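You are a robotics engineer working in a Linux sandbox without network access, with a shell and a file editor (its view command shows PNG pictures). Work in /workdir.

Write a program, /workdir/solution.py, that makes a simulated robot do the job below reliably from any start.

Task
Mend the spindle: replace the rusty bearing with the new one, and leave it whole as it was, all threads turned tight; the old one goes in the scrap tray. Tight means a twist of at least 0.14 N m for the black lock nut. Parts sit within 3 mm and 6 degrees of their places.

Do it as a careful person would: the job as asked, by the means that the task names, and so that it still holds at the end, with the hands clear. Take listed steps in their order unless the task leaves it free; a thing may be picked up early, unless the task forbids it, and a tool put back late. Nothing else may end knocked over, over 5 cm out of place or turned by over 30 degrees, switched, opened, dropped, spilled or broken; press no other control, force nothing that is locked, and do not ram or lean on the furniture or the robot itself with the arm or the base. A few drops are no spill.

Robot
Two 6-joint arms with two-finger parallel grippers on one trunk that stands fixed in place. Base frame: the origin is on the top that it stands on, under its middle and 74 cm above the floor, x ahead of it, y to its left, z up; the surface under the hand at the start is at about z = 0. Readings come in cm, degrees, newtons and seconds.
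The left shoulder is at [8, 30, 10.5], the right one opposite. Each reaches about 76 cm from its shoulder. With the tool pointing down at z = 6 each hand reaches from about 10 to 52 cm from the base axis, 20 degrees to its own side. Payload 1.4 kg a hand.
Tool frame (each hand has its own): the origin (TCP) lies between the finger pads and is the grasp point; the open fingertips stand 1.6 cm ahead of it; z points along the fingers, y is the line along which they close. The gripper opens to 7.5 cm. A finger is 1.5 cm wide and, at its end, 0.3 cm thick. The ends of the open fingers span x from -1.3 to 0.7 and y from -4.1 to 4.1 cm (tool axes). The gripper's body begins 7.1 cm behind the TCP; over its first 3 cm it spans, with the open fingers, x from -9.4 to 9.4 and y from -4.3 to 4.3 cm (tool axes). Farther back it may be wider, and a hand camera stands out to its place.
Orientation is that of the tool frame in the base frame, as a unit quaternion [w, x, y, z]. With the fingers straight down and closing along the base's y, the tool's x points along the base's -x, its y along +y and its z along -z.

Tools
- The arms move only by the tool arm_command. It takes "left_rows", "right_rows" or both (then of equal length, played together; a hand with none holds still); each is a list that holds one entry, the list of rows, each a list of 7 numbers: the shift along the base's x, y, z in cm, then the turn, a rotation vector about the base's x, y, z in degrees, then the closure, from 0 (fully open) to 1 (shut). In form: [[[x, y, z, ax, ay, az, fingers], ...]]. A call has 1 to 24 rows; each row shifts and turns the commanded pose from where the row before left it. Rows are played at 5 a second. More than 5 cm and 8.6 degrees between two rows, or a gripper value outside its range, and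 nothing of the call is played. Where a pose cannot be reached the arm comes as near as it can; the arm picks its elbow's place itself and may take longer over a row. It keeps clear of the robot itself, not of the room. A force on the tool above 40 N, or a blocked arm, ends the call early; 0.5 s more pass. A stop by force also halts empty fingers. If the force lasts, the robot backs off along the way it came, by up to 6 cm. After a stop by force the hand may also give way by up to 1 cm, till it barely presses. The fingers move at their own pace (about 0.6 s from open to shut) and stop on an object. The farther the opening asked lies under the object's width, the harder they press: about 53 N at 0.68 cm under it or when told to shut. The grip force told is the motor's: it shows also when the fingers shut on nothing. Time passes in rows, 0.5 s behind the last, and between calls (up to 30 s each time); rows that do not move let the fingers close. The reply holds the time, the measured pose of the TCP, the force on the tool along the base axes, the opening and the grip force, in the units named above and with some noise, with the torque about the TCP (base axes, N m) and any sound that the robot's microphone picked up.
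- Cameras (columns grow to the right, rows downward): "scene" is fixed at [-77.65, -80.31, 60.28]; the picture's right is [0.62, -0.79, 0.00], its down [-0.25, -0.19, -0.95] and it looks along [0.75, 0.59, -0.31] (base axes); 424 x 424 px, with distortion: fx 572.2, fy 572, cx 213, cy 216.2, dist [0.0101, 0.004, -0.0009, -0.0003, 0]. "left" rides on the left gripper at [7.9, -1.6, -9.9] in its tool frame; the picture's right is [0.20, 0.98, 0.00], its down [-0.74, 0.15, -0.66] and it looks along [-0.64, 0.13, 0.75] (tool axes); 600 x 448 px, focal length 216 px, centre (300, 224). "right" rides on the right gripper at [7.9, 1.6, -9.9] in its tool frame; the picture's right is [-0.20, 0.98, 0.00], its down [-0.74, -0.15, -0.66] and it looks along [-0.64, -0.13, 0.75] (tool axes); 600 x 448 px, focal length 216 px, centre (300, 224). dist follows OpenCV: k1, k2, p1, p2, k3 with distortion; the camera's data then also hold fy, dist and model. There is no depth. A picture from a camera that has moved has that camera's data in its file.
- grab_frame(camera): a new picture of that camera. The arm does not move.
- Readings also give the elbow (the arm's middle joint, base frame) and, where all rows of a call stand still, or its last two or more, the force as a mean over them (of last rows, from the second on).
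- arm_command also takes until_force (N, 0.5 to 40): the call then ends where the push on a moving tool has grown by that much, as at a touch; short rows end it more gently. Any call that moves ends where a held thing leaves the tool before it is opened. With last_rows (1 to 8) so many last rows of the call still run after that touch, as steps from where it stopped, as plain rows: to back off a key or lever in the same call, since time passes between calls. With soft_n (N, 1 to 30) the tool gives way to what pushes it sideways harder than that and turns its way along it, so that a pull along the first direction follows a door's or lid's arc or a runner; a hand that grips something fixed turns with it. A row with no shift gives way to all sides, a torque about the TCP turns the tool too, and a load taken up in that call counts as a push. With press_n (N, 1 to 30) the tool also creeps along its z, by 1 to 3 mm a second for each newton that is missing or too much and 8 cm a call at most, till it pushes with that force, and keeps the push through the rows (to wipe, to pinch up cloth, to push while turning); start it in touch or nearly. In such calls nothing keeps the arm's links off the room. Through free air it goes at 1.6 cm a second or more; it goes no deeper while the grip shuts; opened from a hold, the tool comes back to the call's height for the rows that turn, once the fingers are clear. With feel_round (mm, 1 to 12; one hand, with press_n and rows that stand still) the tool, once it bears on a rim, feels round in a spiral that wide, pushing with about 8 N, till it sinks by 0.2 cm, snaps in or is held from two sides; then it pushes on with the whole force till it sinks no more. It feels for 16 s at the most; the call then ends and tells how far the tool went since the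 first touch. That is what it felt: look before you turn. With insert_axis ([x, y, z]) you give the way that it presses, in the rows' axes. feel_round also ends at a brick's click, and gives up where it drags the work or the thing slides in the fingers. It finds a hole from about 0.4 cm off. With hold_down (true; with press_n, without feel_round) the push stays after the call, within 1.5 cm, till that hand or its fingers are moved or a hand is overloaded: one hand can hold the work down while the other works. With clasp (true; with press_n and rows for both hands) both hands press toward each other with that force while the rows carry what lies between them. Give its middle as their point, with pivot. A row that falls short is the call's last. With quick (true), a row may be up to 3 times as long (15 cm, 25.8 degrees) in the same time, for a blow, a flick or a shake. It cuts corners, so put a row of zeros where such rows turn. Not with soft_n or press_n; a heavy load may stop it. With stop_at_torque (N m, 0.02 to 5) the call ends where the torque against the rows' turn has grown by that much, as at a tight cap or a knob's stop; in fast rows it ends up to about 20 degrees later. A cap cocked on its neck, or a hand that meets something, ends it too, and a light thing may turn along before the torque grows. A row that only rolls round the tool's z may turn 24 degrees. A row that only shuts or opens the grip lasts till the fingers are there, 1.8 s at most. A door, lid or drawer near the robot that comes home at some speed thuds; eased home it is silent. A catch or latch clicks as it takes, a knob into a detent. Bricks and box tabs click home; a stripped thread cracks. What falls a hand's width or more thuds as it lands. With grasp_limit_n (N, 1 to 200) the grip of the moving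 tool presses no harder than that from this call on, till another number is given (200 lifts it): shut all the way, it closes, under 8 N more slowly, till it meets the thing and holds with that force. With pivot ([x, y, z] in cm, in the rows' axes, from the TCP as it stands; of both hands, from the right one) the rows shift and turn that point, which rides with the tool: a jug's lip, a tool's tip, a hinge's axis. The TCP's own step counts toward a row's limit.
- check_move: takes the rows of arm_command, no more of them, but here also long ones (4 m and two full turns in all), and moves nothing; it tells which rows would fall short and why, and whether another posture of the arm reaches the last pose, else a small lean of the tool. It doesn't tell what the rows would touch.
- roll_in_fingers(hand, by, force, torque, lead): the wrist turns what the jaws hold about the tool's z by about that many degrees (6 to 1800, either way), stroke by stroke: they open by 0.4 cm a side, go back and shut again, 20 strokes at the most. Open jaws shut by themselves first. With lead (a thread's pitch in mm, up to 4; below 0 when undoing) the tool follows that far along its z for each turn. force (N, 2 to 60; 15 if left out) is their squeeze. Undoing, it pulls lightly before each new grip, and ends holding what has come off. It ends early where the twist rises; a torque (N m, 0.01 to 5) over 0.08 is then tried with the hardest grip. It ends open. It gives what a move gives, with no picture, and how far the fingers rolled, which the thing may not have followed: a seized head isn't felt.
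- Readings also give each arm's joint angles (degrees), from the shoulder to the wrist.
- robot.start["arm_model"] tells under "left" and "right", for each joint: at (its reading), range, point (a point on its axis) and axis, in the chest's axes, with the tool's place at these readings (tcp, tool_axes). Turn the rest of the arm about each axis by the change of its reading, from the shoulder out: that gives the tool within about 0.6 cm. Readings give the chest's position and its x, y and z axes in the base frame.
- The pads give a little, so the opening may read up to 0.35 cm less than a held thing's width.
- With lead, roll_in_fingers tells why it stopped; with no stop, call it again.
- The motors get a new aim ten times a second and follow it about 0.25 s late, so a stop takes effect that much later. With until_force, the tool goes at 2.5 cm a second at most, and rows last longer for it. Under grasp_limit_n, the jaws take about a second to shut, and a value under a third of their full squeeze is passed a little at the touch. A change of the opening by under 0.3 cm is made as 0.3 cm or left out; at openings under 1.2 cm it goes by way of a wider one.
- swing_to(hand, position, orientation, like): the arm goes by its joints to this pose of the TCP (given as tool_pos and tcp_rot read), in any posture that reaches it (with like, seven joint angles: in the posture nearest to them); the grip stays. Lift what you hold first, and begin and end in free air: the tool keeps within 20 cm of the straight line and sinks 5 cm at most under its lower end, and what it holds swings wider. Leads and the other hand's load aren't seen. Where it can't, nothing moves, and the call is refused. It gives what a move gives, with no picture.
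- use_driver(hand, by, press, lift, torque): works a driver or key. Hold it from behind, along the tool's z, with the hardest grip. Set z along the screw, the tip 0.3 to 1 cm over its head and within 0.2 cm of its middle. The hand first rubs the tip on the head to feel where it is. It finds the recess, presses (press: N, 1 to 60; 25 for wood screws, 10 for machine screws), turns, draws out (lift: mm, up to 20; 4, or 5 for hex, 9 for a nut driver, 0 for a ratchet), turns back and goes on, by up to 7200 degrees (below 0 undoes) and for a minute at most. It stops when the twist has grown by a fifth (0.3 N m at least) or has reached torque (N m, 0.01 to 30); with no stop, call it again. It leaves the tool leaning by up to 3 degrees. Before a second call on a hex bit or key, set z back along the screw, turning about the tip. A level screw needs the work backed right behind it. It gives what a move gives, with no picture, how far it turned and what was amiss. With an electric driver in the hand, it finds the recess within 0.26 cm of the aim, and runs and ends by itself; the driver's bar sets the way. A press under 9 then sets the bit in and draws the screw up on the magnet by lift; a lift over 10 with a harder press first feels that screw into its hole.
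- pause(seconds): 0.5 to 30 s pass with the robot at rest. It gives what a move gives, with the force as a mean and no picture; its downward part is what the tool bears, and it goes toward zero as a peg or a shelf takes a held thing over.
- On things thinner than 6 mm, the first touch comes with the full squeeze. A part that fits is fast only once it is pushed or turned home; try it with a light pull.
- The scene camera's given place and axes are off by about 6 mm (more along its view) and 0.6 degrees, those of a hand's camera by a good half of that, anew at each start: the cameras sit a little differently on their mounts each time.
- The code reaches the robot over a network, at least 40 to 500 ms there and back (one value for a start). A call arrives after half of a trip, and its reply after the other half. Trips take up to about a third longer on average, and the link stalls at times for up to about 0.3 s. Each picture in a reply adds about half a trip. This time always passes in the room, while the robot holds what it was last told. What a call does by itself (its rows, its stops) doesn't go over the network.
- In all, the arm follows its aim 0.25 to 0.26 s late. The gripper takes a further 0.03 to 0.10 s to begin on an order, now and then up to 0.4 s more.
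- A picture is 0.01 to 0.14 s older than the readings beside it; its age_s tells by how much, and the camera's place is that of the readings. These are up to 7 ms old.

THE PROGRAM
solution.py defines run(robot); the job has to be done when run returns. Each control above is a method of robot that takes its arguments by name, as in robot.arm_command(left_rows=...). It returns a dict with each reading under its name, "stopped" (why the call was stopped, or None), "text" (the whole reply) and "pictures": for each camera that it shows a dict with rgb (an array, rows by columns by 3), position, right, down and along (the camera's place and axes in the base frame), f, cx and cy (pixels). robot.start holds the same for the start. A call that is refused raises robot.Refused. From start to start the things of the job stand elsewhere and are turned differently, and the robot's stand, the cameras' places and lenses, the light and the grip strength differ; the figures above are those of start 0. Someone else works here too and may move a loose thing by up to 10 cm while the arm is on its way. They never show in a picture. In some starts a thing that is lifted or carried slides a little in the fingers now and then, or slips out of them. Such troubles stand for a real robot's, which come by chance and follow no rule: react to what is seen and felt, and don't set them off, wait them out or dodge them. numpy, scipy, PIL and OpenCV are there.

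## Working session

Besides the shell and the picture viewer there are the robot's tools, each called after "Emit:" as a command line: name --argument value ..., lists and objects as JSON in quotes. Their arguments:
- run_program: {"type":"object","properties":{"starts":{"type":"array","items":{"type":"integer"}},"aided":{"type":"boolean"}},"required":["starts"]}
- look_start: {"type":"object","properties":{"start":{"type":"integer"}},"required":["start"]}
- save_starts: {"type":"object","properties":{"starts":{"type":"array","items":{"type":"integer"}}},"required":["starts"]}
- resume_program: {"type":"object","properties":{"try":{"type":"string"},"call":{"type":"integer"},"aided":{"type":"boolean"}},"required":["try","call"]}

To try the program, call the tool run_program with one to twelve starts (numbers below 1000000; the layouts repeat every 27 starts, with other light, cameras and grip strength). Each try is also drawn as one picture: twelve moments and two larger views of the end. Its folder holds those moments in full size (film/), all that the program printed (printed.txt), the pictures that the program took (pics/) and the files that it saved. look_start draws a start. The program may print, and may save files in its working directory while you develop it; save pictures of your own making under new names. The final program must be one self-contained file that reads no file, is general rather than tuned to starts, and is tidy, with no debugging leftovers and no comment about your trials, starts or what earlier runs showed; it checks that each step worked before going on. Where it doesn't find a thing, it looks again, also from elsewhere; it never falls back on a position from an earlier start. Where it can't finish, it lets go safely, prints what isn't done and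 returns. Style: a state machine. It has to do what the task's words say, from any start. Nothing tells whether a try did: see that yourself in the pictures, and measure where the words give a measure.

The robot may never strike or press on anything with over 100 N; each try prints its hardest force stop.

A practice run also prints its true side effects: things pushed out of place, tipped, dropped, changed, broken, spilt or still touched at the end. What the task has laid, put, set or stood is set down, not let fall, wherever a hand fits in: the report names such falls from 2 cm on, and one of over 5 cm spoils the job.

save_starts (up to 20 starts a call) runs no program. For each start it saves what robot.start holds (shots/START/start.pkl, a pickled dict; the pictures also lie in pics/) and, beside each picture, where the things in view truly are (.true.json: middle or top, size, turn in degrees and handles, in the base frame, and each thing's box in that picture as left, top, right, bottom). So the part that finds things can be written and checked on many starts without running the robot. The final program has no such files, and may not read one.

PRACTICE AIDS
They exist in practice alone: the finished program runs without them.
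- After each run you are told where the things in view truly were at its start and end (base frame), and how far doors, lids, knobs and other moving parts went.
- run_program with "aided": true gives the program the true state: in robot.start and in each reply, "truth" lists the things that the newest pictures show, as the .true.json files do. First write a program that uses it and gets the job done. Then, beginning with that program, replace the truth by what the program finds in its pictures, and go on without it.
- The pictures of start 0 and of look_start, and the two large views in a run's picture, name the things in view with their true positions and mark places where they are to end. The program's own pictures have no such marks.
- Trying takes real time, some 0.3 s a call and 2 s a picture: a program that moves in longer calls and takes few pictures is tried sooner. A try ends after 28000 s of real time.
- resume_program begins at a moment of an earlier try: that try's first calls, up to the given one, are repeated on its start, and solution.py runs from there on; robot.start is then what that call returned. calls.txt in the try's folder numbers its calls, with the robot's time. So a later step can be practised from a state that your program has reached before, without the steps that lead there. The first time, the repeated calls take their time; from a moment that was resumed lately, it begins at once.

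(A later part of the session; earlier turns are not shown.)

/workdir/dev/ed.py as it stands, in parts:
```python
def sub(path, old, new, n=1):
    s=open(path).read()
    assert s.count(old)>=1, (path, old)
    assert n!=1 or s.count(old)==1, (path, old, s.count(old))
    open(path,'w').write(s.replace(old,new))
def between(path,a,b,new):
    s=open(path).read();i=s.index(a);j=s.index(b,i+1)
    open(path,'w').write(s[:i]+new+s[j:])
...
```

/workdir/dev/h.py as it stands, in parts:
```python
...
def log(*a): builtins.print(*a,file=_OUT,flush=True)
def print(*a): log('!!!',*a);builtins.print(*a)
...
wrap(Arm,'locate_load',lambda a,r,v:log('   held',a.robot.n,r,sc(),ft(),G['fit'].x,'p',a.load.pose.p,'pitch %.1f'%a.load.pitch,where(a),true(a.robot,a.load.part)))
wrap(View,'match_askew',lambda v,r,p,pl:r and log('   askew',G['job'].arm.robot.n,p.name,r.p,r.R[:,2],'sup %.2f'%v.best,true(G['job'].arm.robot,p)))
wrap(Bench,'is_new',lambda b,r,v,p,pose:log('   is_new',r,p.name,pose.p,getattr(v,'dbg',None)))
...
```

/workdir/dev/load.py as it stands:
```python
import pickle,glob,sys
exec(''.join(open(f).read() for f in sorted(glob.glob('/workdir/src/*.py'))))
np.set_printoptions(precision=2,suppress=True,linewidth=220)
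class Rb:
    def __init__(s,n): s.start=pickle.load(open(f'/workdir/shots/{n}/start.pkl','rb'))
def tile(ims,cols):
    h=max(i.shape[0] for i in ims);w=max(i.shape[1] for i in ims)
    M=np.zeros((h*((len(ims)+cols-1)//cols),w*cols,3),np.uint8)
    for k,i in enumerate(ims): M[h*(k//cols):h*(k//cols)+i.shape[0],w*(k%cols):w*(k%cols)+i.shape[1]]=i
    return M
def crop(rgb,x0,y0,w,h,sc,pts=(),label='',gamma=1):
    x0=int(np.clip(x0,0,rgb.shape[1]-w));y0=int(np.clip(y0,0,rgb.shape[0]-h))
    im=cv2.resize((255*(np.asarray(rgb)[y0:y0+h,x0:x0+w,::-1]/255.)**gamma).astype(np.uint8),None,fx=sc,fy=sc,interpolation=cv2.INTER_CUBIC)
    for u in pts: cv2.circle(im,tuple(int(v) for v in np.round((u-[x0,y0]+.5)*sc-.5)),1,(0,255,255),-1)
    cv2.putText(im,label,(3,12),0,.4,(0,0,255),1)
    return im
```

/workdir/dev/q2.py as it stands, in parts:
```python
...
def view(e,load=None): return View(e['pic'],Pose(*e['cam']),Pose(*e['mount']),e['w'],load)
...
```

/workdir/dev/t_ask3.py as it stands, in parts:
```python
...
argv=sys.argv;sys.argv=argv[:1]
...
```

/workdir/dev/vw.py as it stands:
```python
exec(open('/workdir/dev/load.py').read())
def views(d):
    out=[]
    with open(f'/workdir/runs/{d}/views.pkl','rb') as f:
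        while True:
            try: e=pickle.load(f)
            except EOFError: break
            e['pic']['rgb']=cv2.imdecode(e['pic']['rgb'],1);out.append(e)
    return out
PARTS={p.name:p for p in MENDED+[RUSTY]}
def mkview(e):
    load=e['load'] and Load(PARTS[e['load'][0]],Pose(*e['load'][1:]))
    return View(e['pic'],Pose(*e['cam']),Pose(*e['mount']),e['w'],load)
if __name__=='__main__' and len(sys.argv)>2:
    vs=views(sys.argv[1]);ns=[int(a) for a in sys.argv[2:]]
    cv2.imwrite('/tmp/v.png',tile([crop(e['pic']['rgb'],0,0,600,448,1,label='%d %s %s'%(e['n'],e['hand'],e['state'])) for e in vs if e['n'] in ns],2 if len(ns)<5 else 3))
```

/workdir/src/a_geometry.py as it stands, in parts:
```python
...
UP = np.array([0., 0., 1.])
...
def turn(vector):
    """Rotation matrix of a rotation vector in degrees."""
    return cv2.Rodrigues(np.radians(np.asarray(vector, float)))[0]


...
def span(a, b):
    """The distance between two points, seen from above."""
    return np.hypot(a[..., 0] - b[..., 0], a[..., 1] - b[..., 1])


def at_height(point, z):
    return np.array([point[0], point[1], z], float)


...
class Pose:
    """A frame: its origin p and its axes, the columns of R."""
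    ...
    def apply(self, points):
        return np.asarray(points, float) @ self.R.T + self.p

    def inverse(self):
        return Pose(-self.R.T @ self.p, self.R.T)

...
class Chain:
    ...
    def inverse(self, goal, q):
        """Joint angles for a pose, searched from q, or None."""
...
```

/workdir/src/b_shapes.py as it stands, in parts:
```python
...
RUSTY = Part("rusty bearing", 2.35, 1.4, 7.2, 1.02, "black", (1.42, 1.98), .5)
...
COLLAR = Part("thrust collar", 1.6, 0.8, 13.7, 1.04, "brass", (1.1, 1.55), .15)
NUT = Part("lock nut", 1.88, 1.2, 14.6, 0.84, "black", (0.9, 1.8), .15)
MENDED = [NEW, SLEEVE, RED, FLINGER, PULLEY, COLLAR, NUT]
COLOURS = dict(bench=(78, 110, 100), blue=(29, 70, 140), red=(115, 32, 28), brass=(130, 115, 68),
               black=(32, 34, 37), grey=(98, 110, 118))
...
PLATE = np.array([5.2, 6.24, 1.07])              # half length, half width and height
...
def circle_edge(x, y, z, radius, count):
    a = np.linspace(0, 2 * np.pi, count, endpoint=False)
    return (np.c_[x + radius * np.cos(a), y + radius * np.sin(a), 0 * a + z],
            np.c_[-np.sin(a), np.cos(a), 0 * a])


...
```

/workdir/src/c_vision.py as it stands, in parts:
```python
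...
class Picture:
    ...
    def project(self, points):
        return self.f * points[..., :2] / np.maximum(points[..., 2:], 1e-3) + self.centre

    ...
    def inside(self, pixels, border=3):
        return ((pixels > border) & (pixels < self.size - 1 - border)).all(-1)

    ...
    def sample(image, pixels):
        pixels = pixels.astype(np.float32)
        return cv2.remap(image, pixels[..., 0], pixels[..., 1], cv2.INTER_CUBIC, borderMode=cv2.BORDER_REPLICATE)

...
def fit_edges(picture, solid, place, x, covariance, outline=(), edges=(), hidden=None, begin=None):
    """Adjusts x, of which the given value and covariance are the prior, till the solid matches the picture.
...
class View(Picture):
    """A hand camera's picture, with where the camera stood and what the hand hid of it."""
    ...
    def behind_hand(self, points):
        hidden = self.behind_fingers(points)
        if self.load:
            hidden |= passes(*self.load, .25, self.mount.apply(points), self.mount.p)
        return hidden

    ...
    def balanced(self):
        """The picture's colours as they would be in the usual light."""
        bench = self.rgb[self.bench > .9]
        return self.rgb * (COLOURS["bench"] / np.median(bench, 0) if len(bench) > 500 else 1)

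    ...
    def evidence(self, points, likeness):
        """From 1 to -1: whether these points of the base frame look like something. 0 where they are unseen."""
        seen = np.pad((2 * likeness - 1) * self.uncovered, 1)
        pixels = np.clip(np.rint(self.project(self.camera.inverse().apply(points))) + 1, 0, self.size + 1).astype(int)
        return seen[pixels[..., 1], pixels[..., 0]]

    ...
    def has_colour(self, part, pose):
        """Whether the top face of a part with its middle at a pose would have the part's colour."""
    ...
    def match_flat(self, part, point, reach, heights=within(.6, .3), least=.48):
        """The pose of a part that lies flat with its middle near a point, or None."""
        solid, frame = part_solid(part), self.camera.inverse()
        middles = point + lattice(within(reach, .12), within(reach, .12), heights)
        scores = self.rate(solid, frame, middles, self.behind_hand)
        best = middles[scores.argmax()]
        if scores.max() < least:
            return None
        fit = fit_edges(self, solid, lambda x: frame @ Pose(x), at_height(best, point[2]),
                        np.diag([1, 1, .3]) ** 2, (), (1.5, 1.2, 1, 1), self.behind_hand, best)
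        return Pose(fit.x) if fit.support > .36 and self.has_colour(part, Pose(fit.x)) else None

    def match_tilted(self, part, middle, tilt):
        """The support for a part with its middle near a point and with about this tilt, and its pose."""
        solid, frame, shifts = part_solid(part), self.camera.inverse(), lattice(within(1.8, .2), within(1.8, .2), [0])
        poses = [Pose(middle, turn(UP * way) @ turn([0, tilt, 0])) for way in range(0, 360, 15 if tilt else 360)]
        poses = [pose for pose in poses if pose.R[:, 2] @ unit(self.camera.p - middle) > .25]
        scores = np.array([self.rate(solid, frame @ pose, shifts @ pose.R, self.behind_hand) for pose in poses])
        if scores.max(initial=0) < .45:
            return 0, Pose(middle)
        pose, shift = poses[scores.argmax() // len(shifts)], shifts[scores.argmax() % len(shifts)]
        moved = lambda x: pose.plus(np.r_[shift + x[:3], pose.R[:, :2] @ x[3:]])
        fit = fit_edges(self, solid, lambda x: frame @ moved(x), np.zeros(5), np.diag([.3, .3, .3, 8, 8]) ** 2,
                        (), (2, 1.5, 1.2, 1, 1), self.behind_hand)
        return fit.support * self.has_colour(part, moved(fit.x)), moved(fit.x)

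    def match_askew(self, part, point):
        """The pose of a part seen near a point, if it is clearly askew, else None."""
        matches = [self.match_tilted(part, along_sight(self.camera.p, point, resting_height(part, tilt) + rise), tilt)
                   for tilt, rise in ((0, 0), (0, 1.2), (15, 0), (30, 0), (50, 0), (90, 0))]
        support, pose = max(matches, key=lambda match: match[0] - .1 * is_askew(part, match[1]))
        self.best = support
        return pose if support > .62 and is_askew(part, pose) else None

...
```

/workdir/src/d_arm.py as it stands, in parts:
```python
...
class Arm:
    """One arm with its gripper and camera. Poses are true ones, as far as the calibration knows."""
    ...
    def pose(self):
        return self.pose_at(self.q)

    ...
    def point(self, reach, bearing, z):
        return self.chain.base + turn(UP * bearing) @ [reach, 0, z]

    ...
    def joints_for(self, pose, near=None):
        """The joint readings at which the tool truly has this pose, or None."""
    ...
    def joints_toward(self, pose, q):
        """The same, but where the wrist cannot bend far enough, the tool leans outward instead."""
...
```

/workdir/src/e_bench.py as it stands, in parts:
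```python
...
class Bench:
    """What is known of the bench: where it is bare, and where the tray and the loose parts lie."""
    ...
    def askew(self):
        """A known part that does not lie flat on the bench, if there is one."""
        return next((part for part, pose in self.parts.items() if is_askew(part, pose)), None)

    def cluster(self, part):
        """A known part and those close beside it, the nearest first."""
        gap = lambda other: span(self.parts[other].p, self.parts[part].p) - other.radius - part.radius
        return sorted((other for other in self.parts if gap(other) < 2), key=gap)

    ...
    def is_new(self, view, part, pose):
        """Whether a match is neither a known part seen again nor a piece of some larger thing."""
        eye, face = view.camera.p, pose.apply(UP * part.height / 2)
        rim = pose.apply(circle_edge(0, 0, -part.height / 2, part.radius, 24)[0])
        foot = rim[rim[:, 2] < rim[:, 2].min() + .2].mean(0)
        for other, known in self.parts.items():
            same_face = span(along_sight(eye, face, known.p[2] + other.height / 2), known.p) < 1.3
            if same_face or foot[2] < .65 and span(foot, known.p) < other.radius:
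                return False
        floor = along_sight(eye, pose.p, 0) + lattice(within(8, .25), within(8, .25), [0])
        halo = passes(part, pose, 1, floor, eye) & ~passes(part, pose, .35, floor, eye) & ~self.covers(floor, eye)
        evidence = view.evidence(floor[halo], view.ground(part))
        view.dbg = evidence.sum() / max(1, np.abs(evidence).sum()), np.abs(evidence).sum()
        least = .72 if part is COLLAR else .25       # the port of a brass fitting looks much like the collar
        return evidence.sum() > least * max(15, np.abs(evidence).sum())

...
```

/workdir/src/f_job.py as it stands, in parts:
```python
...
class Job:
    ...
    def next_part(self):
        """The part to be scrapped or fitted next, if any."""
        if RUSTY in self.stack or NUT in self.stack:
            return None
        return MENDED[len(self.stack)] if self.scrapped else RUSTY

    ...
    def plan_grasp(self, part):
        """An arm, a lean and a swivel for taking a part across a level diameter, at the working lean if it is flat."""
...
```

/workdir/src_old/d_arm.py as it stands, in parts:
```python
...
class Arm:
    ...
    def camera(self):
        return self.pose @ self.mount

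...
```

```bash
cd /workdir; cat src/d_arm.py
```

```text
# -------------------------------------------------------------------------------------- arms

class Trouble(Exception):
    """A step did not go as planned."""


class Calibration:
    """Kalman filter over the spindle's place (x, y, yaw) and each arm's joint errors.

    Each arm has six lasting errors and six passing ones (play and sag) that fade as the joints move.
    """

    LASTING = np.array([1.6, 1.0, 1.2, 2.2, 1.7, 2.2])
    PASSING = np.array([.2, .15, .2, .25, .25, .25])

    def __init__(self):
        self.restart(np.zeros(3))

    def restart(self, place):
        """Forgets everything but a guess of the spindle's place."""
        self.x = np.r_[place, np.zeros(24)]
        self.P = np.diag(np.r_[3., 3., 10., np.tile(np.r_[self.LASTING, self.PASSING], 2)] ** 2)

    @staticmethod
    def first(hand):
        return 3 if hand == "left" else 15

    def joint_errors(self, hand, x=None):
        first = self.first(hand)
        return (self.x if x is None else x)[first:first + 12].reshape(2, 6).sum(0)

    def spindle(self, x=None):
        x = self.x if x is None else x
        return Pose([x[0], x[1], 0], turn([0, 0, x[2]]))

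    def joints_moved(self, hand, change):
        index = self.first(hand) + 6 + np.arange(6)
        kept = np.exp(-np.abs(change) / np.array([1., 8., 8., 8., 1., 1.]) - .02)
        self.x[index] *= kept
        self.P[index] *= kept[:, None]
        self.P[:, index] *= kept
        self.P[index, index] += (1 - kept ** 2) * self.PASSING ** 2

    def spread(self, J):
        """The covariance of a camera's pose that changes with the state as J tells."""
        return J @ self.P @ J.T + np.diag([.02] * 3 + [.05] * 3) ** 2

    def absorb(self, observed, prior, fit):
        """Takes over a fit of the pose observed(x) that began from zero with the covariance prior."""
        inverse, x = np.linalg.inv, self.x
        firmness, pull = inverse(fit.covariance) - inverse(prior), inverse(fit.covariance) @ fit.x
        for _ in range(3):
            J = jacobian(observed, x)
            before = self.spread(J)
            after, gain = inverse(inverse(before) + firmness), self.P @ J.T @ inverse(before)
            x = self.x + gain @ after @ (pull - firmness @ (observed(x) + J @ (self.x - x)))
        self.x, self.P = x, self.P - gain @ (before - after) @ gain.T
        self.P = (self.P + self.P.T) / 2


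class Load(namedtuple("Load", "part pose")):
    """A part in the fingers, with the pose of its middle in the tool frame."""

    @property
    def pitch(self):
        """The tool's lean at which the part is level."""
        return np.degrees(np.arctan2(-self.pose.R[0, 2], -self.pose.R[2, 2]))


class Arm:
    """One arm with its gripper and camera. Poses are true ones, as far as the calibration knows."""

    OPEN = 7.5
    TRAIL = np.array([.25, .52, .55, .63, .48, .43])     # how far the joints trail their commands
    HIGH = 19.3                                          # the height at which a held part clears the shaft
    NEAR = (17., 21.)                                    # the reaches between which the arm swings round

    def __init__(self, robot, hand, calibration):
        self.robot, self.hand, self.calibration = robot, hand, calibration
        self.chain = Chain(robot.start, hand)
        self.side = np.sign(self.chain.base[1])
        self.q = self.chain.home.copy()
        self.take_readings(robot.start)
        self.command, self.opening, self.load = self.q.copy(), self.width, None
        self.mount = self.chain.tool.inverse() @ Picture(robot.start["pictures"][hand]).told_pose
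        self.mount_known = False
        self.calibrate_mount(Picture(robot.start["pictures"][hand]))

    # where it is

    def take_readings(self, reply):
        w, x, y, z = reply[self.hand + "_tcp_rot"]
        read = Pose(reply[self.hand + "_tool_pos"], Rotation.from_quat([x, y, z, w]).as_matrix())
        joints = np.delete(np.array(reply[self.hand + "_joint angles"], float), 2)
        q = self.chain.inverse(read, joints)
        q = joints if q is None else q
        self.calibration.joints_moved(self.hand, q - self.q)
        self.q, self.torque = q, reply[self.hand + "_ft_torque"][2]
        self.width, self.squeeze = reply[self.hand + "_gripper_width"], reply[self.hand + "_finger_force"]

    def pose_at(self, q, x=None):
        return self.chain.forward(q + self.calibration.joint_errors(self.hand, x))

    @property
    def pose(self):
        return self.pose_at(self.q)

    @property
    def load_place(self):
        """Where the middle of the held part's underside is."""
        return (self.pose @ self.load.pose).apply(-UP * self.load.part.height / 2)

    def bearing(self, point):
        return bearing_of(point - self.chain.base)

    def reach(self, point):
        return span(point, self.chain.base)

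    def swivel(self):
        """How far the tool is turned about the vertical from facing away from the arm's base."""
        pose = self.pose
        return (bearing_of(pose.R[:, 1]) - 90 - self.bearing(pose.p) + 180) % 360 - 180

    # poses

    def point(self, reach, bearing, z):
        return self.chain.base + turn(UP * bearing) @ [reach, 0, z]

    def facing(self, point, pitch, swivel=0):
        """The tool at a point, leaning away from the arm's base, or swivelled from there."""
        return Pose(point, pointing_down(self.bearing(point) + swivel, pitch))

    def gripping(self, place, gap, pitch, swivel=0):
        """The tool round a ring that lies at a place, with the fingertips by gap above it."""
        R = self.facing(place, pitch, swivel).R
        lowest = min((R @ FINGER[corner])[2] for corner in ("outer_tip", "far_tip"))
        return Pose(place - at_height(R @ [.01 * pitch - .15, 0, 1.45], lowest - gap), R)

    def placing(self, place, swivel=0, tilt=0):
        """The tool such that the held part rests at a place, level or with some tilt."""
        R = self.facing(place, self.load.pitch + tilt, swivel).R
        return Pose(place + UP * resting_height(self.load.part, tilt) - R @ self.load.pose.p, R)

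    def joints_for(self, pose, near=None):
        """The joint readings at which the tool truly has this pose, or None."""
        errors = self.calibration.joint_errors(self.hand)
        if near is None:
            near = self.chain.home * [1, 0, 0, 0, 0, 0] + [0, 0, 100, 60, 90, 0]
            near[0] += (self.bearing(pose.p) - self.bearing(self.chain.tool.p)) * self.chain.axes[0][2]
        q = self.chain.inverse(pose, near + errors)
        return None if q is None else q - errors

    def joints_toward(self, pose, q):
        """The same, but where the wrist cannot bend far enough, the tool leans outward instead."""
        across, most = turn(UP * self.bearing(pose.p))[:, 1], self.chain.limits[3, 1] - 1
        for _ in range(8):
            q = self.joints_for(pose, q)
            if q is None or q[3] < most:
                break
            pose = pose.plus(np.r_[0, 0, 0, (most - .2 - q[3]) * across])
        if q is None or self.chain.margin(q) < -4:
            raise Trouble("a pose is out of the %s arm's reach" % self.hand)
        return q

    def route(self, stops):
        """Joint waypoints through some poses: straight in height and reach, round about the arm's base."""
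        sector = lambda bearing: Pose(self.chain.base, turn(UP * bearing))
        waypoints, q, last = [], self.q, self.pose
        for goal in stops:
            a, b = self.bearing(last.p), self.bearing(goal.p)
            start = sector(a).inverse() @ last
            step = (sector(b).inverse() @ goal).minus(start)
            count = max(np.linalg.norm(step[:3]) / 1.5, np.linalg.norm(step[3:]) / 10, abs(b - a) / 6)
            for share in np.linspace(0, 1, int(count) + 2)[1:]:
                q = self.joints_toward(sector(a + share * (b - a)) @ start.plus(share * step), q)
                waypoints.append(q)
            last = goal
        return waypoints

    def stops_to(self, goal):
        """The way to a pose above everything on the bench: up, in, round, out and down."""
        def raised(pose, farthest=np.inf):
            reach = np.clip(self.reach(pose.p), self.NEAR[0], farthest)
            return Pose(self.point(reach, self.bearing(pose.p), max(pose.p[2], self.HIGH)), pose.R)

        start = self.pose
        if span(start.p, goal.p) < 3 and min(start.p[2], goal.p[2]) > 3.5:
            return [goal]
        ends = [[pose.shifted(UP * np.clip(self.HIGH - pose.p[2], 0, 3)), raised(pose)] for pose in (start, goal)]
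        swings = abs(self.bearing(start.p) - self.bearing(goal.p)) > 15
        middle = [raised(pose, self.NEAR[1]) for pose in (start, goal) if swings]
        return ends[0] + middle + ends[1][::-1] + [goal]

    def can_reach(self, goal, spare):
        """Whether the tool can come down to a pose, with so much to spare, and not meet the robot itself."""
        q = self.joints_for(goal)
        if q is None or self.chain.margin(q) < 2 or q[2] < 25:
            return False
        beyond = goal.shifted(-.5 * UP - spare * unit(at_height(goal.p - self.chain.base, 0)))
        try:
            path = self.route(self.stops_to(goal.shifted(3 * UP)) + [beyond])
        except Trouble:
            return False
        rows = self.rows([path[int(i)] for i in np.linspace(0, len(path) - 1, 20)], split=False)
        return "fall short" not in self.robot.check_move(**{self.hand + "_rows": [rows]})["text"]

    # moves

    def rows(self, path, split=True, longest=1):
        """The rows that take the commanded pose through the joint commands of a path."""
        poses, rows = [self.chain.forward(q) for q in [self.command] + list(path)], []
        for a, b in zip(poses, poses[1:]):
            step = b.minus(a)
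            count = 1 + split * int(max(np.linalg.norm(step[:3]) / 4.9, np.linalg.norm(step[3:]) / 8.5) / longest)
            rows += [[*map(float, step / count), float(np.clip(1 - self.opening / self.OPEN, 0, 1))]] * count
        return rows

    def play(self, path, rest=1, **options):
        """Sends the joint commands of a path. Tells whether all of it was played."""
        path = list(path) or [self.command]
        rows = self.rows(path + path[-1:] * rest, longest=3 if options.get("quick") else 1)
        for first in range(0, len(rows), 24):
            reply = self.robot.arm_command(**{self.hand + "_rows": [rows[first:first + 24]]}, **options)
            self.take_readings(reply)
            if reply["stopped"] or "out of reach" in reply["text"]:
                self.command = self.abreast(path) if "row's line" in reply["text"] else self.q.copy()
                return False
        self.command = path[-1]
        return True

    def abreast(self, path):
        """The command on a nearly straight path that is as far along it as the tool has got."""
        commands = np.array([self.command] + path)
        points = np.array([self.chain.forward(q).p for q in commands])
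        ahead = np.maximum.accumulate((points - self.chain.forward(self.q).p) @ (points[-1] - points[0]))
        return np.array([np.interp(0, ahead, joint) for joint in commands.T])

    def leading(self, waypoints):
        """The commands under which the joints, with their friction, pass through the waypoints."""
        commands, last, lead = [], self.q, np.clip(self.command - self.q, -2 * self.TRAIL, 2 * self.TRAIL)
        for q in waypoints:
            way = np.where(np.abs(q - last) > .07, np.sign(q - last), 0)
            usual = (way * lead < .6 * self.TRAIL) | (np.abs(q - self.q) > 6)
            lead = np.where((way != 0) & usual, way * self.TRAIL * .9, lead)
            commands.append(np.clip(q + lead, self.chain.limits[:, 0] + .1, self.chain.limits[:, 1] - .1))
            last = np.where(way != 0, q, last)
        return commands

    def paced(self, commands, pace):
        """The same way in rows of about pace cm, shorter at both ends."""
        commands = np.array([self.command] + commands)
        poses = [self.chain.forward(q) for q in commands]
        steps = np.array([b.minus(a) for a, b in zip(poses, poses[1:])])
        lengths = np.maximum(np.linalg.norm(steps[:, :3], axis=1) / pace, np.linalg.norm(steps[:, 3:], axis=1) / 7.5)
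        marks = np.r_[0, np.cumsum(lengths + 1e-6)]
        ramp = np.minimum(*(np.arange(1, int(marks[-1]) + 4)[::way] / 3 for way in (1, -1))).clip(None, 1)
        times = np.cumsum(ramp) * marks[-1] / ramp.sum()
        return list(np.array([np.interp(times, marks, joint) for joint in commands.T]).T)

    def slide(self, *stops, pace=2., **options):
        """Moves through some poses. Tells whether it got to the last one."""
        return self.play(self.paced(self.leading(self.route(stops)), pace), **options)

    def travel(self, goal):
        if not self.slide(*self.stops_to(goal), pace=3.2):
            raise Trouble("the %s arm was stopped on its way" % self.hand)
        self.command = self.q + np.clip(self.command - self.q, -1.7 * self.TRAIL, 1.7 * self.TRAIL)

    def settle(self, goal, aside=.1, upward=.15, tries=4):
        """Nudges the joints till the tool stands at a pose, within so much aside and upward."""
        for _ in range(tries):
            if span(goal.p, self.pose.p) < aside and abs(goal.p[2] - self.pose.p[2]) < upward:
                break
            self.play(self.leading(self.route([goal])))

    def twist(self, point, swivel, climb=0., step=22., **options):
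        """Turns the upright tool about a point to a swivel. The fingers first take their new opening."""
        start = self.swivel()
        shares = np.linspace(0, 1, int(abs(swivel - start) / step) + 2)[1:]
        waypoints, q = [], self.q
        for share in shares:
            q = self.joints_toward(self.facing(point + UP * share * climb, 0, start + share * (swivel - start)), q)
            waypoints.append(q)
        return self.play([self.command] + self.leading(waypoints), quick=True, **options)

    # fingers

    def set_opening(self, width):
        """Opens or shuts the fingers, and gives them more time if they are late."""
        self.opening = min(width, self.OPEN)
        self.play([], rest=2)
        if abs(self.width - self.opening) > .4 and self.squeeze < 30:
            self.play([], rest=2)

    def spans(self, part):
        """Whether the fingers rest on something as wide as this part."""
        return -.62 < self.width - 2 * part.radius < .05

    def grip(self, part, middle, axis=UP):
        """Shuts the fingers firmly on a part with its middle at a point."""
        self.set_opening(2 * part.radius - 1.1)
        if not self.spans(part):
            self.set_opening(2 * part.radius + 1.4)
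            raise Trouble("the fingers missed the " + part.name)
        pose = self.pose
        x, _, z = axis @ pose.R
        self.load = Load(part, Pose(pose.inverse().apply(middle) * [1, 0, 1], turn([0, bearing_of([z, x]), 0])))

    def release(self, width):
        """Takes the push off and opens the fingers."""
        self.play([self.q + np.clip(self.command - self.q, -.7 * self.TRAIL, .7 * self.TRAIL)], rest=0)
        self.load = None
        self.set_opening(width)

    # camera

    def look(self):
        data = self.robot.grab_frame(camera=self.hand)["pictures"][self.hand]
        if not self.mount_known and not self.load:
            self.calibrate_mount(Picture(data))
        return View(data, self.pose @ self.mount, self.mount, self.width, self.load)

    def calibrate_mount(self, picture):
        """Finds how the camera truly sits on the gripper from the fingers' outline."""
        for begin in sorted(lattice(*[within(1.7, .4)] * 3, [0], [0], [0]), key=np.linalg.norm):
            fit = fit_edges(picture, Fingers(self.width), lambda x: self.mount.plus(x).inverse(), np.zeros(6),
                            np.eye(6) * .35 ** 2, edges=(6, 4, 3, 2, 1.5, 1, 1), begin=begin)
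            if fit.support > .8:
                self.mount, self.mount_known = self.mount.plus(fit.x), True
                return

    def locate_spindle(self, view, solid):
        """Fits the spindle in the newest view and updates the calibration. Gives the support, or 0 for no match."""
        calibration = self.calibration
        seen_from = lambda x: calibration.spindle(x).inverse() @ self.pose_at(self.q, x) @ self.mount
        expected = seen_from(calibration.x)
        observed = lambda x: seen_from(x).minus(expected)
        prior = calibration.spread(jacobian(observed, calibration.x))
        rough = np.linalg.eigvalsh(prior[3:, 3:]).max() > 1
        prior *= 4 if rough else 1
        fit = view.fit_spindle(solid, lambda step: expected.plus(step).inverse(), prior, rough)
        if fit.count < 200 or fit.support < (.48 if rough else .33):
            return 0
        calibration.absorb(observed, prior, fit)
        view.camera = self.pose @ self.mount
        return fit.support

    def locate_load(self, view):
        """Finds how the held part now sits in the fingers. Tells whether it was seen."""
        part, solid = self.load.part, part_solid(self.load.part)
        frame = self.mount.inverse() @ self.load.pose
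        shifts, best, begin = lattice(within(1.2, .08), [-.08, 0, .08], within(.9, .08)), 0, None
        for tilt in within(36, 4):
            R = turn([0, tilt, 0])
            scores = view.rate(solid, frame @ Pose(R=R), shifts @ R, view.behind_fingers)
            scores -= .04 * np.linalg.norm(shifts, axis=1) + .002 * abs(tilt)
            if scores.max() > best:
                best, begin = scores.max(), np.r_[shifts[scores.argmax()], tilt]
        if best < .3:
            return False
        moved = lambda x: Pose(x[:3], turn([0, x[3], 0]))
        fit = fit_edges(view, solid, lambda x: frame @ moved(x), np.zeros(4), np.diag([.3, .08, .2, 4]) ** 2,
                        (), (2, 1.5, 1.2, 1, 1), view.behind_fingers, begin)
        if fit.support < .35:
            return False
        self.load = view.load = Load(part, self.load.pose @ moved(fit.x))
        return True
```

```bash
cd /workdir; python3 dev/vw.py 045_start4 810 813 820 822; cat > dev/t_col.py <<'E'
import sys
a=sys.argv[1:];sys.argv=sys.argv[:1]
exec(open('/workdir/dev/vw.py').read())
def hc(self, part, pose):
    points = (self.camera.inverse() @ pose).apply(circle_edge(0, 0, part.height / 2, np.mean(part.band), 36)[0])
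    pixels = self.project(points[~self.behind_hand(points)])
    seen = np.median(self.sample(self.balanced.astype(np.float32), pixels[self.inside(pixels)][None])[0], 0)
    ratios = {name: np.log((seen.clip(0) + 15) / np.add(colour, 15)) for name, colour in COLOURS.items()}
    misses = {name: round(float(np.hypot(np.linalg.norm(r - r.mean()), .3 * r.mean())),2) for name, r in ratios.items()}
    print(pose.p,seen,misses)
    return misses[part.colour] < min(misses.values()) + .12
View.has_colour=hc
for e in views('045_start4'):
    if e['n'] in (810,813,820,822): print(e['n'],mkview(e).match_flat(NUT,np.array([7.4,-60.5,1.2]),2.4) is not None)
for e in views('045_start15'):
    if e['n'] in (155,163): print(e['n'],mkview(e).match_flat(COLLAR,np.array([12.78,11.17,.41]),2.4) is not None)
E
python3 dev/t_col.py
```

```text
[  7.48 -60.18   1.47] [27.78 31.47 35.56] {'bench': 0.3, 'blue': 0.79, 'red': 0.98, 'brass': 0.6, 'black': 0.05, 'grey': 0.29}
810 True
[  7.45 -60.59   1.23] [72.57 79.78 88.38] {'bench': 0.17, 'blue': 0.77, 'red': 0.98, 'brass': 0.53, 'black': 0.2, 'grey': 0.08}
813 False
[  7.47 -60.63   1.15] [70.03 77.66 86.39] {'bench': 0.17, 'blue': 0.77, 'red': 0.99, 'brass': 0.54, 'black': 0.2, 'grey': 0.09}
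820 True
[  7.51 -60.64   1.18] [76.5  83.45 91.46] {'bench': 0.17, 'blue': 0.79, 'red': 0.97, 'brass': 0.52, 'black': 0.21, 'grey': 0.07}
822 False
[15.37 13.69  0.39] [136.4  145.87 150.75] {'bench': 0.2, 'blue': 0.85, 'red': 0.97, 'brass': 0.48, 'black': 0.35, 'grey': 0.09}
155 False
[15.34 13.67  0.41] [140.1  149.72 155.43] {'bench': 0.2, 'blue': 0.85, 'red': 0.98, 'brass': 0.49, 'black': 0.36, 'grey': 0.1}
163 False
```

View /tmp/v.png

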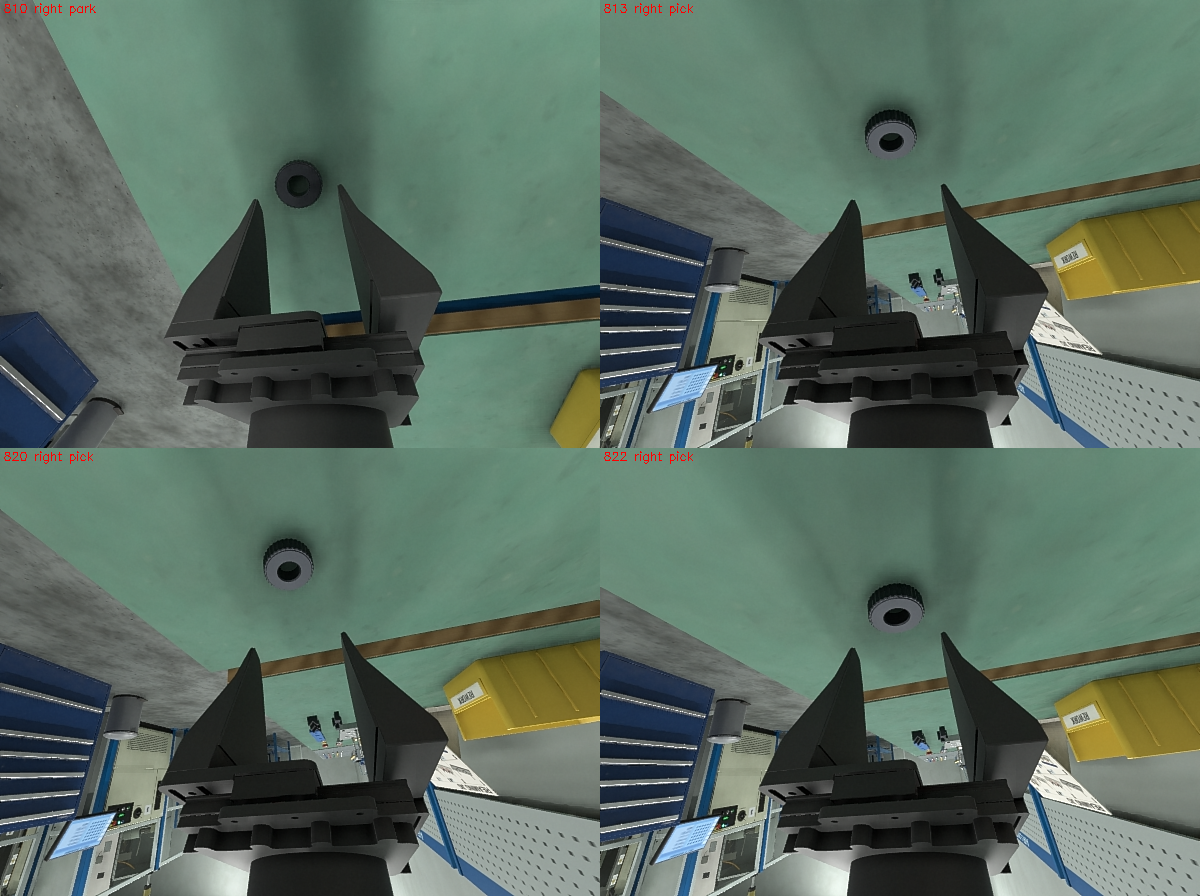

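```bash
cd /workdir; cat dev/ed.py; sed -n 120,174p src/b_shapes.py; for s in 6 22 9 12; do echo "--- $s"; dev/v.sh runs/045_start$s/log.txt | grep "LANDED\|is_new True\|END\|== pick" | sed 's/np.float32//g; s/ cpu.*//' | cut -c1-130 | tail -14 | head -5; ls runs/045_start$s/ck_* | sed 's/.*ck_//; s/.pkl//' | sort -n | tail -13 | tr '\n' ' '; grep -c DROP runs/045_start$s/log.txt; done
```

```text
def sub(path, old, new, n=1):
    s=open(path).read()
    assert s.count(old)>=1, (path, old)
    assert n!=1 or s.count(old)==1, (path, old, s.count(old))
    open(path,'w').write(s.replace(old,new))
def between(path,a,b,new):
    s=open(path).read();i=s.index(a);j=s.index(b,i+1)
    open(path,'w').write(s[:i]+new+s[j:])
A='src/d_arm.py';J='src/f_job.py';V='src/c_vision.py';B='src/e_bench.py';S='src/b_shapes.py';H='dev/h.py';Gm='src/a_geometry.py'
    seal = [(radius, half) for radius in part.band] if part.band[0] > part.bore + .2 else []
    return Solid([(0, 0, part.radius - .02, .03 - half, half - .03)], circles=[(part.bore, half - .02)] + seal)


def is_askew(part, pose):
    """Whether a part with its middle at a pose leans, stands on its rim or lies on something."""
    return pose.R[2, 2] < .99 or pose.p[2] > part.height / 2 + .65


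def resting_height(part, tilt):
    """How high the middle of a tilted part is when the part touches the bench."""
    return np.abs(turn([0, tilt, 0])[2]) @ [part.radius, 0, part.height / 2]


def passes(part, pose, margin, points, eye):
    """Which sight lines from eye to the points come within a margin of a part with its middle at a pose."""
    half, to_part = part.height / 2 + margin, pose.inverse()
    return Solid([(0, 0, part.radius + margin, -half, half)]).blocks(to_part.apply(points), to_part.apply(eye))


class Fingers:
    """The two fingers at some opening, and the gripper's body, in the tool frame."""

    OUTLINE = [("far_tip", "far_root", 14), ("far_tip", "tip", 3), ("tip", "outer_tip", 2),
               ("outer_tip", "knee", 7), ("knee", "shoulder", 14)]
    HULLS = [ConvexHull([(x, y, z) for x, y, z in points] + [(x, 0, z) for x, y, z in points]).equations
             for points in ([(-.6, .3, 1.55), (.8, .4, 1.65), (.8, .85, -1.2), (-3.1, .85, -1.2)],
                            [(.8, .85, -1.2), (-3.1, .85, -1.2), (.9, 2.6, -5.), (2.6, 4., -7.), (-8., 4., -7.)])]
    BODY_Z = -6.3

    def __init__(self, width):
        self.half = width / 2

    def skin(self):
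        """Points all over the fingers, the body and the wrist."""
        body = lattice(np.linspace(-9.4, 9.4, 13), np.linspace(-4.3, 4.3, 7), [-7.1])
        wrist = [circle_edge(0, 0, z, 5, 16)[0] for z in (-11, -14, -17, -20)]
        return np.vstack([self.edges()[0], body] + wrist)

    def edges(self, eye=None):
        place = lambda name, side: np.add(FINGER[name], [0, self.half, 0]) * [1, side, 1]
        return joined([line_edge(place(a, side), place(b, side), count, max(.12, .8 / count))
                       for side in (1, -1) for a, b, count in self.OUTLINE])

    def blocks(self, points, eye):
        at_body = eye + (points - eye) * ((self.BODY_Z - eye[2]) / np.maximum(points[:, 2:] - eye[2], 1e-3))
        blocked = at_body[:, 0] < 3.2
        for side in (1, -1):
            p, e = (v * [1, side, 1] - [0, self.half, 0] for v in (points, eye))
            for planes in self.HULLS:
                start, slope = p @ planes[:, :3].T + planes[:, 3], (e - p) @ planes[:, :3].T
                t = -start / np.where(np.abs(slope) < 1e-9, 1e-9, slope)
                enter = np.where(slope < 0, t, 0).max(1).clip(0)
                blocked |= enter < np.where(slope >= 0, t, 1).min(1).clip(None, 1)
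        return blocked
--- 6
 LANDED flinger ring [11.0, 0.7, 1.7] 180 S [14.3 -5.45]
 is_new True flinger ring [11.05 0.66 0.82] ((0.99855983), (156.90552))
== pick call 611 t 1058.4 left rise 0.00 load None
 is_new True flinger ring [11.33 1.15 0.51] ((1.0), (134.0))
== pick call 617 t 1073.0 right rise 0.00 load None
597 604 611 614 617 621 624 628 631 635 638 642 645 11
--- 22
 LANDED red bearing [12.4, 10.9, 1.8] 0 S [14.28 5.]
 is_new True red bearing [12.74 10.85 1.87] ((1.0), (94.0))
== pick call 262 t 454.6 left rise 0.00 load None
 is_new True red bearing [12.39 10.98 1.41] ((1.0), (88.0))
== pick call 286 t 533.3 left rise 0.00 load None
250 257 262 266 286 290 310 314 334 338 358 362 380 5
--- 9
 LANDED thrust collar [12.8, 0.1, 1.6] 0 S [14.16 -5.14]
 is_new True thrust collar [12.02 -0.51 0.46] ((1.0), (25.0))
== pick call 160 t 329.4 left rise 0.00 load None
 is_new True thrust collar [12.18 -0.54 0.44] ((1.0), (13.0))
== pick call 194 t 420.4 left rise 0.00 load None
123 130 160 164 194 198 228 232 262 266 296 300 332 2
--- 12
 LANDED lock nut [13.7, 20.9, 1.5] 34 S [13.38 4.57]
 is_new True lock nut [13.66 20.53 1.41] ((1.0), (185.0))
== pick call 115 t 317.1 left rise 0.00 load None
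 is_new True lock nut [13.63 20.52 1.54] ((1.0), (189.0))
== pick call 146 t 337.4 left rise 0.00 load None
103 110 115 141 146 172 177 203 204 219 224 249 254 1
```

```bash
cd /workdir; cp -r src src_045; cat > /tmp/e.py <<'E'
exec(open('dev/ed.py').read())
sub(V,'''        return misses[part.colour] < min(misses.values()) + .12
''','''        return misses[part.colour] < min(misses.values()) + (.2 if part.colour == "black" else .12)   # black may shine
''')
between(V,'''        best = middles[scores.argmax()]
        if scores.max() < least:''','''    def match_tilted''','''        for _ in range(3):
            if scores.max() < least:
                break
            best = middles[scores.argmax()]
            fit = fit_edges(self, solid, lambda x: frame @ Pose(x), at_height(best, point[2]),
                            np.diag([1, 1, .3]) ** 2, (), (1.5, 1.2, 1, 1), self.behind_hand, best)
            if fit.support > .36 and self.has_colour(part, Pose(fit.x)):
                return Pose(fit.x)
            scores[span(middles, best) < part.radius] = 0
        return None

''')
sub(V,'''        self.best = support
''','')
sub(B,'''        view.dbg = evidence.sum() / max(1, np.abs(evidence).sum()), np.abs(evidence).sum()
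''','')
sub(H,"'sup %.2f'%v.best,","")
E
python3 /tmp/e.py; python3 dev/t_col.py | grep -v "{"; cat dev/t_ask3.py; cat > dev/t_reach.py <<'E'
import sys
a=sys.argv[1:];sys.argv=sys.argv[:1]
exec(open('/workdir/dev/load.py').read())
class Fake:
    Refused=KeyError;n=0
    def check_move(s,**k): return dict(text='')
def restore(path):
    robot=Fake()
    class U(pickle.Unpickler):
        def persistent_load(s,k): return robot if k=='robot' else {p.name:p for p in MENDED+[RUSTY]}[k[2:]] if k.startswith('P:') else globals()[k]
    job=U(open(path,'rb')).load();job.bench.cells=Bench.__new__(Bench);job.bench.stack=job.stack
    return job
def mv(arm,goal):
    arm.q=arm.joints_toward(goal,arm.joints_for(goal));arm.command=arm.q.copy()
Arm.travel=mv
if __name__=='__main__' and not a:
  for r,n in (('6',611),('22',262),('9',160),('12',115)):
    j=restore(f'runs/045_start{r}/ck_{n}.pkl')
    print(r,j.spindle,j.calibration.x[2],[p.name[:3] for p in j.stack],{p.name[:3]:x.p for p,x in j.bench.parts.items()})
    w=j.bench.askew() or j.next_part() or list(j.bench.parts)[-1]
    for p in j.bench.cluster(list(j.bench.parts)[-1]):
        pl=j.plan_grasp(p);print('   ',p.name,j.bench.parts[p].R[:,2],pl and (pl[0].hand,pl[1:]))
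E
python3 dev/t_reach.py
```

```text
810 True
813 False
820 True
822 False
155 True
163 True
import sys,time,os
argv=sys.argv;sys.argv=argv[:1]
exec(open('/workdir/dev/vw.py').read())
TN={'lock nut':'nut','thrust collar':'collar','toothed pulley':'pulley','flinger ring':'flinger','red bearing':'red bearing','spacer sleeve':'sleeve','rusty bearing':'rusty','new bearing':'new bearing'}
def job(run):
    out=[]
    for e in views(run):
        if e['truth'] and e['state'] in('find_part','calibrate'):
            v=mkview(e);off=np.r_[e['x'][:2]-[14,min((-10,-5,5),key=lambda y:abs(y-e['x'][1]))],0]
            c=Calibration();c.x=e['x'];b=Bench(c)
            for t in e['truth']:
                for p in PARTS.values():
                    if TN[p.name] in t['name'] and 'centre' in t and t['tilt'] in(0,180) and abs(t['centre'][2]-p.height/2)<.15 and e['n']>30:
                        m=np.array(t['centre'])+off;f=v.match_flat(p,m,2.2)
                        if f is None: continue
                        pose=v.match_askew(p,f.p)
                        out.append('%s %s %d %s'%(run,TN[p.name],e['n'],'fine' if pose is None else 'ASKEW sup %.2f tilt %.0f z %.2f flatz %.2f dist %.0f'%(v.best,np.degrees(np.arccos(abs(pose.R[2,2]))),pose.p[2]-p.height/2,f.p[2]-p.height/2,span(pose.p,v.camera.p))))
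    return out
if __name__=='__main__':
    from multiprocessing import Pool
    cv2.setNumThreads(1)
    L=[os.path.basename(r) for r in glob.glob('/workdir/runs/03[689]_*')]
    with Pool(2) as p: R=sum(p.map(job,L,1),[])
    open('/tmp/ask3.txt','w').write('\n'.join(R)+'\n')
6 [14.3  -5.44  0.  ] -1.1124794299846028 ['new', 'spa', 'red'] {'loc': array([22.25, 11.85,  0.42]), 'thr': array([31.14, 24.99,  0.13]), 'too': array([31.  , 32.12,  0.43]), 'fli': array([11.05,  0.66,  0.82])}
    flinger ring [0. 0. 1.] None
22 [14.28  5.    0.  ] -0.23521462878306215 ['rus', 'spa'] {'new': array([24.14, 15.47,  0.7 ]), 'loc': array([26.62, 43.35,  0.41]), 'thr': array([22.33, 48.46,  0.39]), 'too': array([19.15, 55.17,  1.28]), 'fli': array([10.89, 54.48,  0.59]), 'red': array([12.74, 10.85,  1.87])}
    red bearing [0.01 0.   1.  ] None
9 [14.15 -5.15  0.  ] 0.28097574984276946 ['rus', 'spa', 'red', 'fli', 'too'] {'new': array([10.42, 14.68,  0.61]), 'loc': array([21.33, 10.74,  0.29]), 'thr': array([12.02, -0.51,  0.46])}
    thrust collar [0. 0. 1.] None
12 [13.38  4.58  0.  ] -1.4235959487677048 ['rus', 'spa', 'red', 'fli', 'too', 'thr'] {'new': array([13.63, 23.69,  0.6 ]), 'loc': array([13.66, 20.53,  1.41])}
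    lock nut [-0.04 -0.54  0.84] ('left', (0, np.float64(-43.246924422848906)))
    new bearing [0. 0. 1.] ('left', (25, np.float64(-30.0)))
```

```bash
cd /workdir; cat > dev/t_ring.py <<'E'
import sys
sys.argv=[sys.argv[0],'x']
exec(open('/workdir/dev/t_reach.py').read())
for r,n in (('6',611),('22',262),('4',783)):
    j=restore(f'runs/045_start{r}/ck_{n}.pkl');print(r,j.spindle)
    for k in (0,1,3,5,6):
        part=MENDED[k];j.stack[:]=MENDED[:k];line=''
        for dist,z in ((0.05,PLATE[2]),(None,0)):
          for ang in range(0,360,30):
            d=turn(UP*ang)[:,0]
            if dist is None:
                t=3
                while np.linalg.norm((np.abs(d*t)[:2]-PLATE[:2]).clip(0))<part.radius+.5: t+=.1
            else: t=3.4+part.radius+dist
            if z and (np.abs(d*t)[:2]>PLATE[:2]).any(): line+='  . ';continue
            j.bench.parts={part:Pose(j.spindle+d*t+UP*(z+part.height/2))}
            pl=j.plan_grasp(part);line+=' %s%2d'%(pl[0].hand[0],pl[1]) if pl else '  - '
          line+=' |'
        print('%-8s'%part.name[:8],line)
E
time python3 dev/t_ring.py
```

```text
6 [14.3  -5.44  0.  ]
new bear   .   -   -   -   -   -   .   -   -   -   -   -  |  -  r25 l25 l25 l25 r25 r25 r25 r25 r25 r25 r25 |
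spacer s   -   -   -   -   -   -   -   -   -   -   -   -  |  -   -  l25 l25 l25 l25  -  r25 r25 r25 r25  -  |
flinger    .   -   -   -   -   -   .   -   -   -   -   -  |  -  r25 l25 l25 l25 r25 r25 r25 r25 r25 r25 r-24 |
thrust c   -   -   -   -   -   -   -   -   -   -   -   -  |  -   -  l25 l25 l25 l25  -  r25 r25 r25 r25  -  |
lock nut   .   -   -   -   -   -   .   -   -   -   -   -  |  -  l25 l25 l25 l25 r25  -  r25 r25 r25 r25 r-24 |
22 [14.28  5.    0.  ]
new bear   .   -   -   -   -   -   .   -   -   -   -   -  |  -  l25 l25 l25 l25 l25 l25 l25 r25 r25 r25 l25 |
spacer s   -   -   -   -   -   -   -   -   -   -   -   -  |  -   -  l25 l25 l25 l25  -  r25 r25 r25 r25  -  |
flinger    .   -   -   -   -   -   .   -   -   -   -   -  |  -  l-24 l25 l25 l25 l25 l25 l-24 r25 r25 r25 l25 |
thrust c   -   -   -   -   -   -   -   -   -   -   -   -  |  -   -  l25 l25 l25 l25  -  r25 r25 r25 r25  -  |
lock nut   .   -   -   -   -   -   .   -   -   -   -   -  |  -  l-24 l25 l25 l25 l25  -  l25 r25 r25 r25 r25 |
4 [14.51 -9.96  0.  ]
new bear   .   -   -   -   -   -   .   -   -   -   -   -  |  -  r-24 r 0 r-24 r-24 r25 r25 r25 r25 r25 r25 r25 |
spacer s   -   -   -   -   -   -   -   -   -   -   -   -  |  -  l25 l25 l25 r-24  -   -  r25 r25 r25 r25  -  |
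flinger    .   -   -   -   -   -   .   -   -   -   -   -  |  -  r-24 r-24 r-24 r-24 r-24 r25 r25 r25 r25 r25 r-24 |
thrust c   -   -   -   -   -   -   -   -   -   -   -   -  |  -  r-24 l25 l25 r-24 l25  -  r25 r25 r25 r25  -  |
lock nut   .   -   -   -   -   -   .   -   -   -   -   -  |  -  r-24 r-24 r-24 r-24 r25  -  r25 r25 r25 r25 r-24 |
real	0m20.645s
user	0m20.786s
sys	0m0.052s
```

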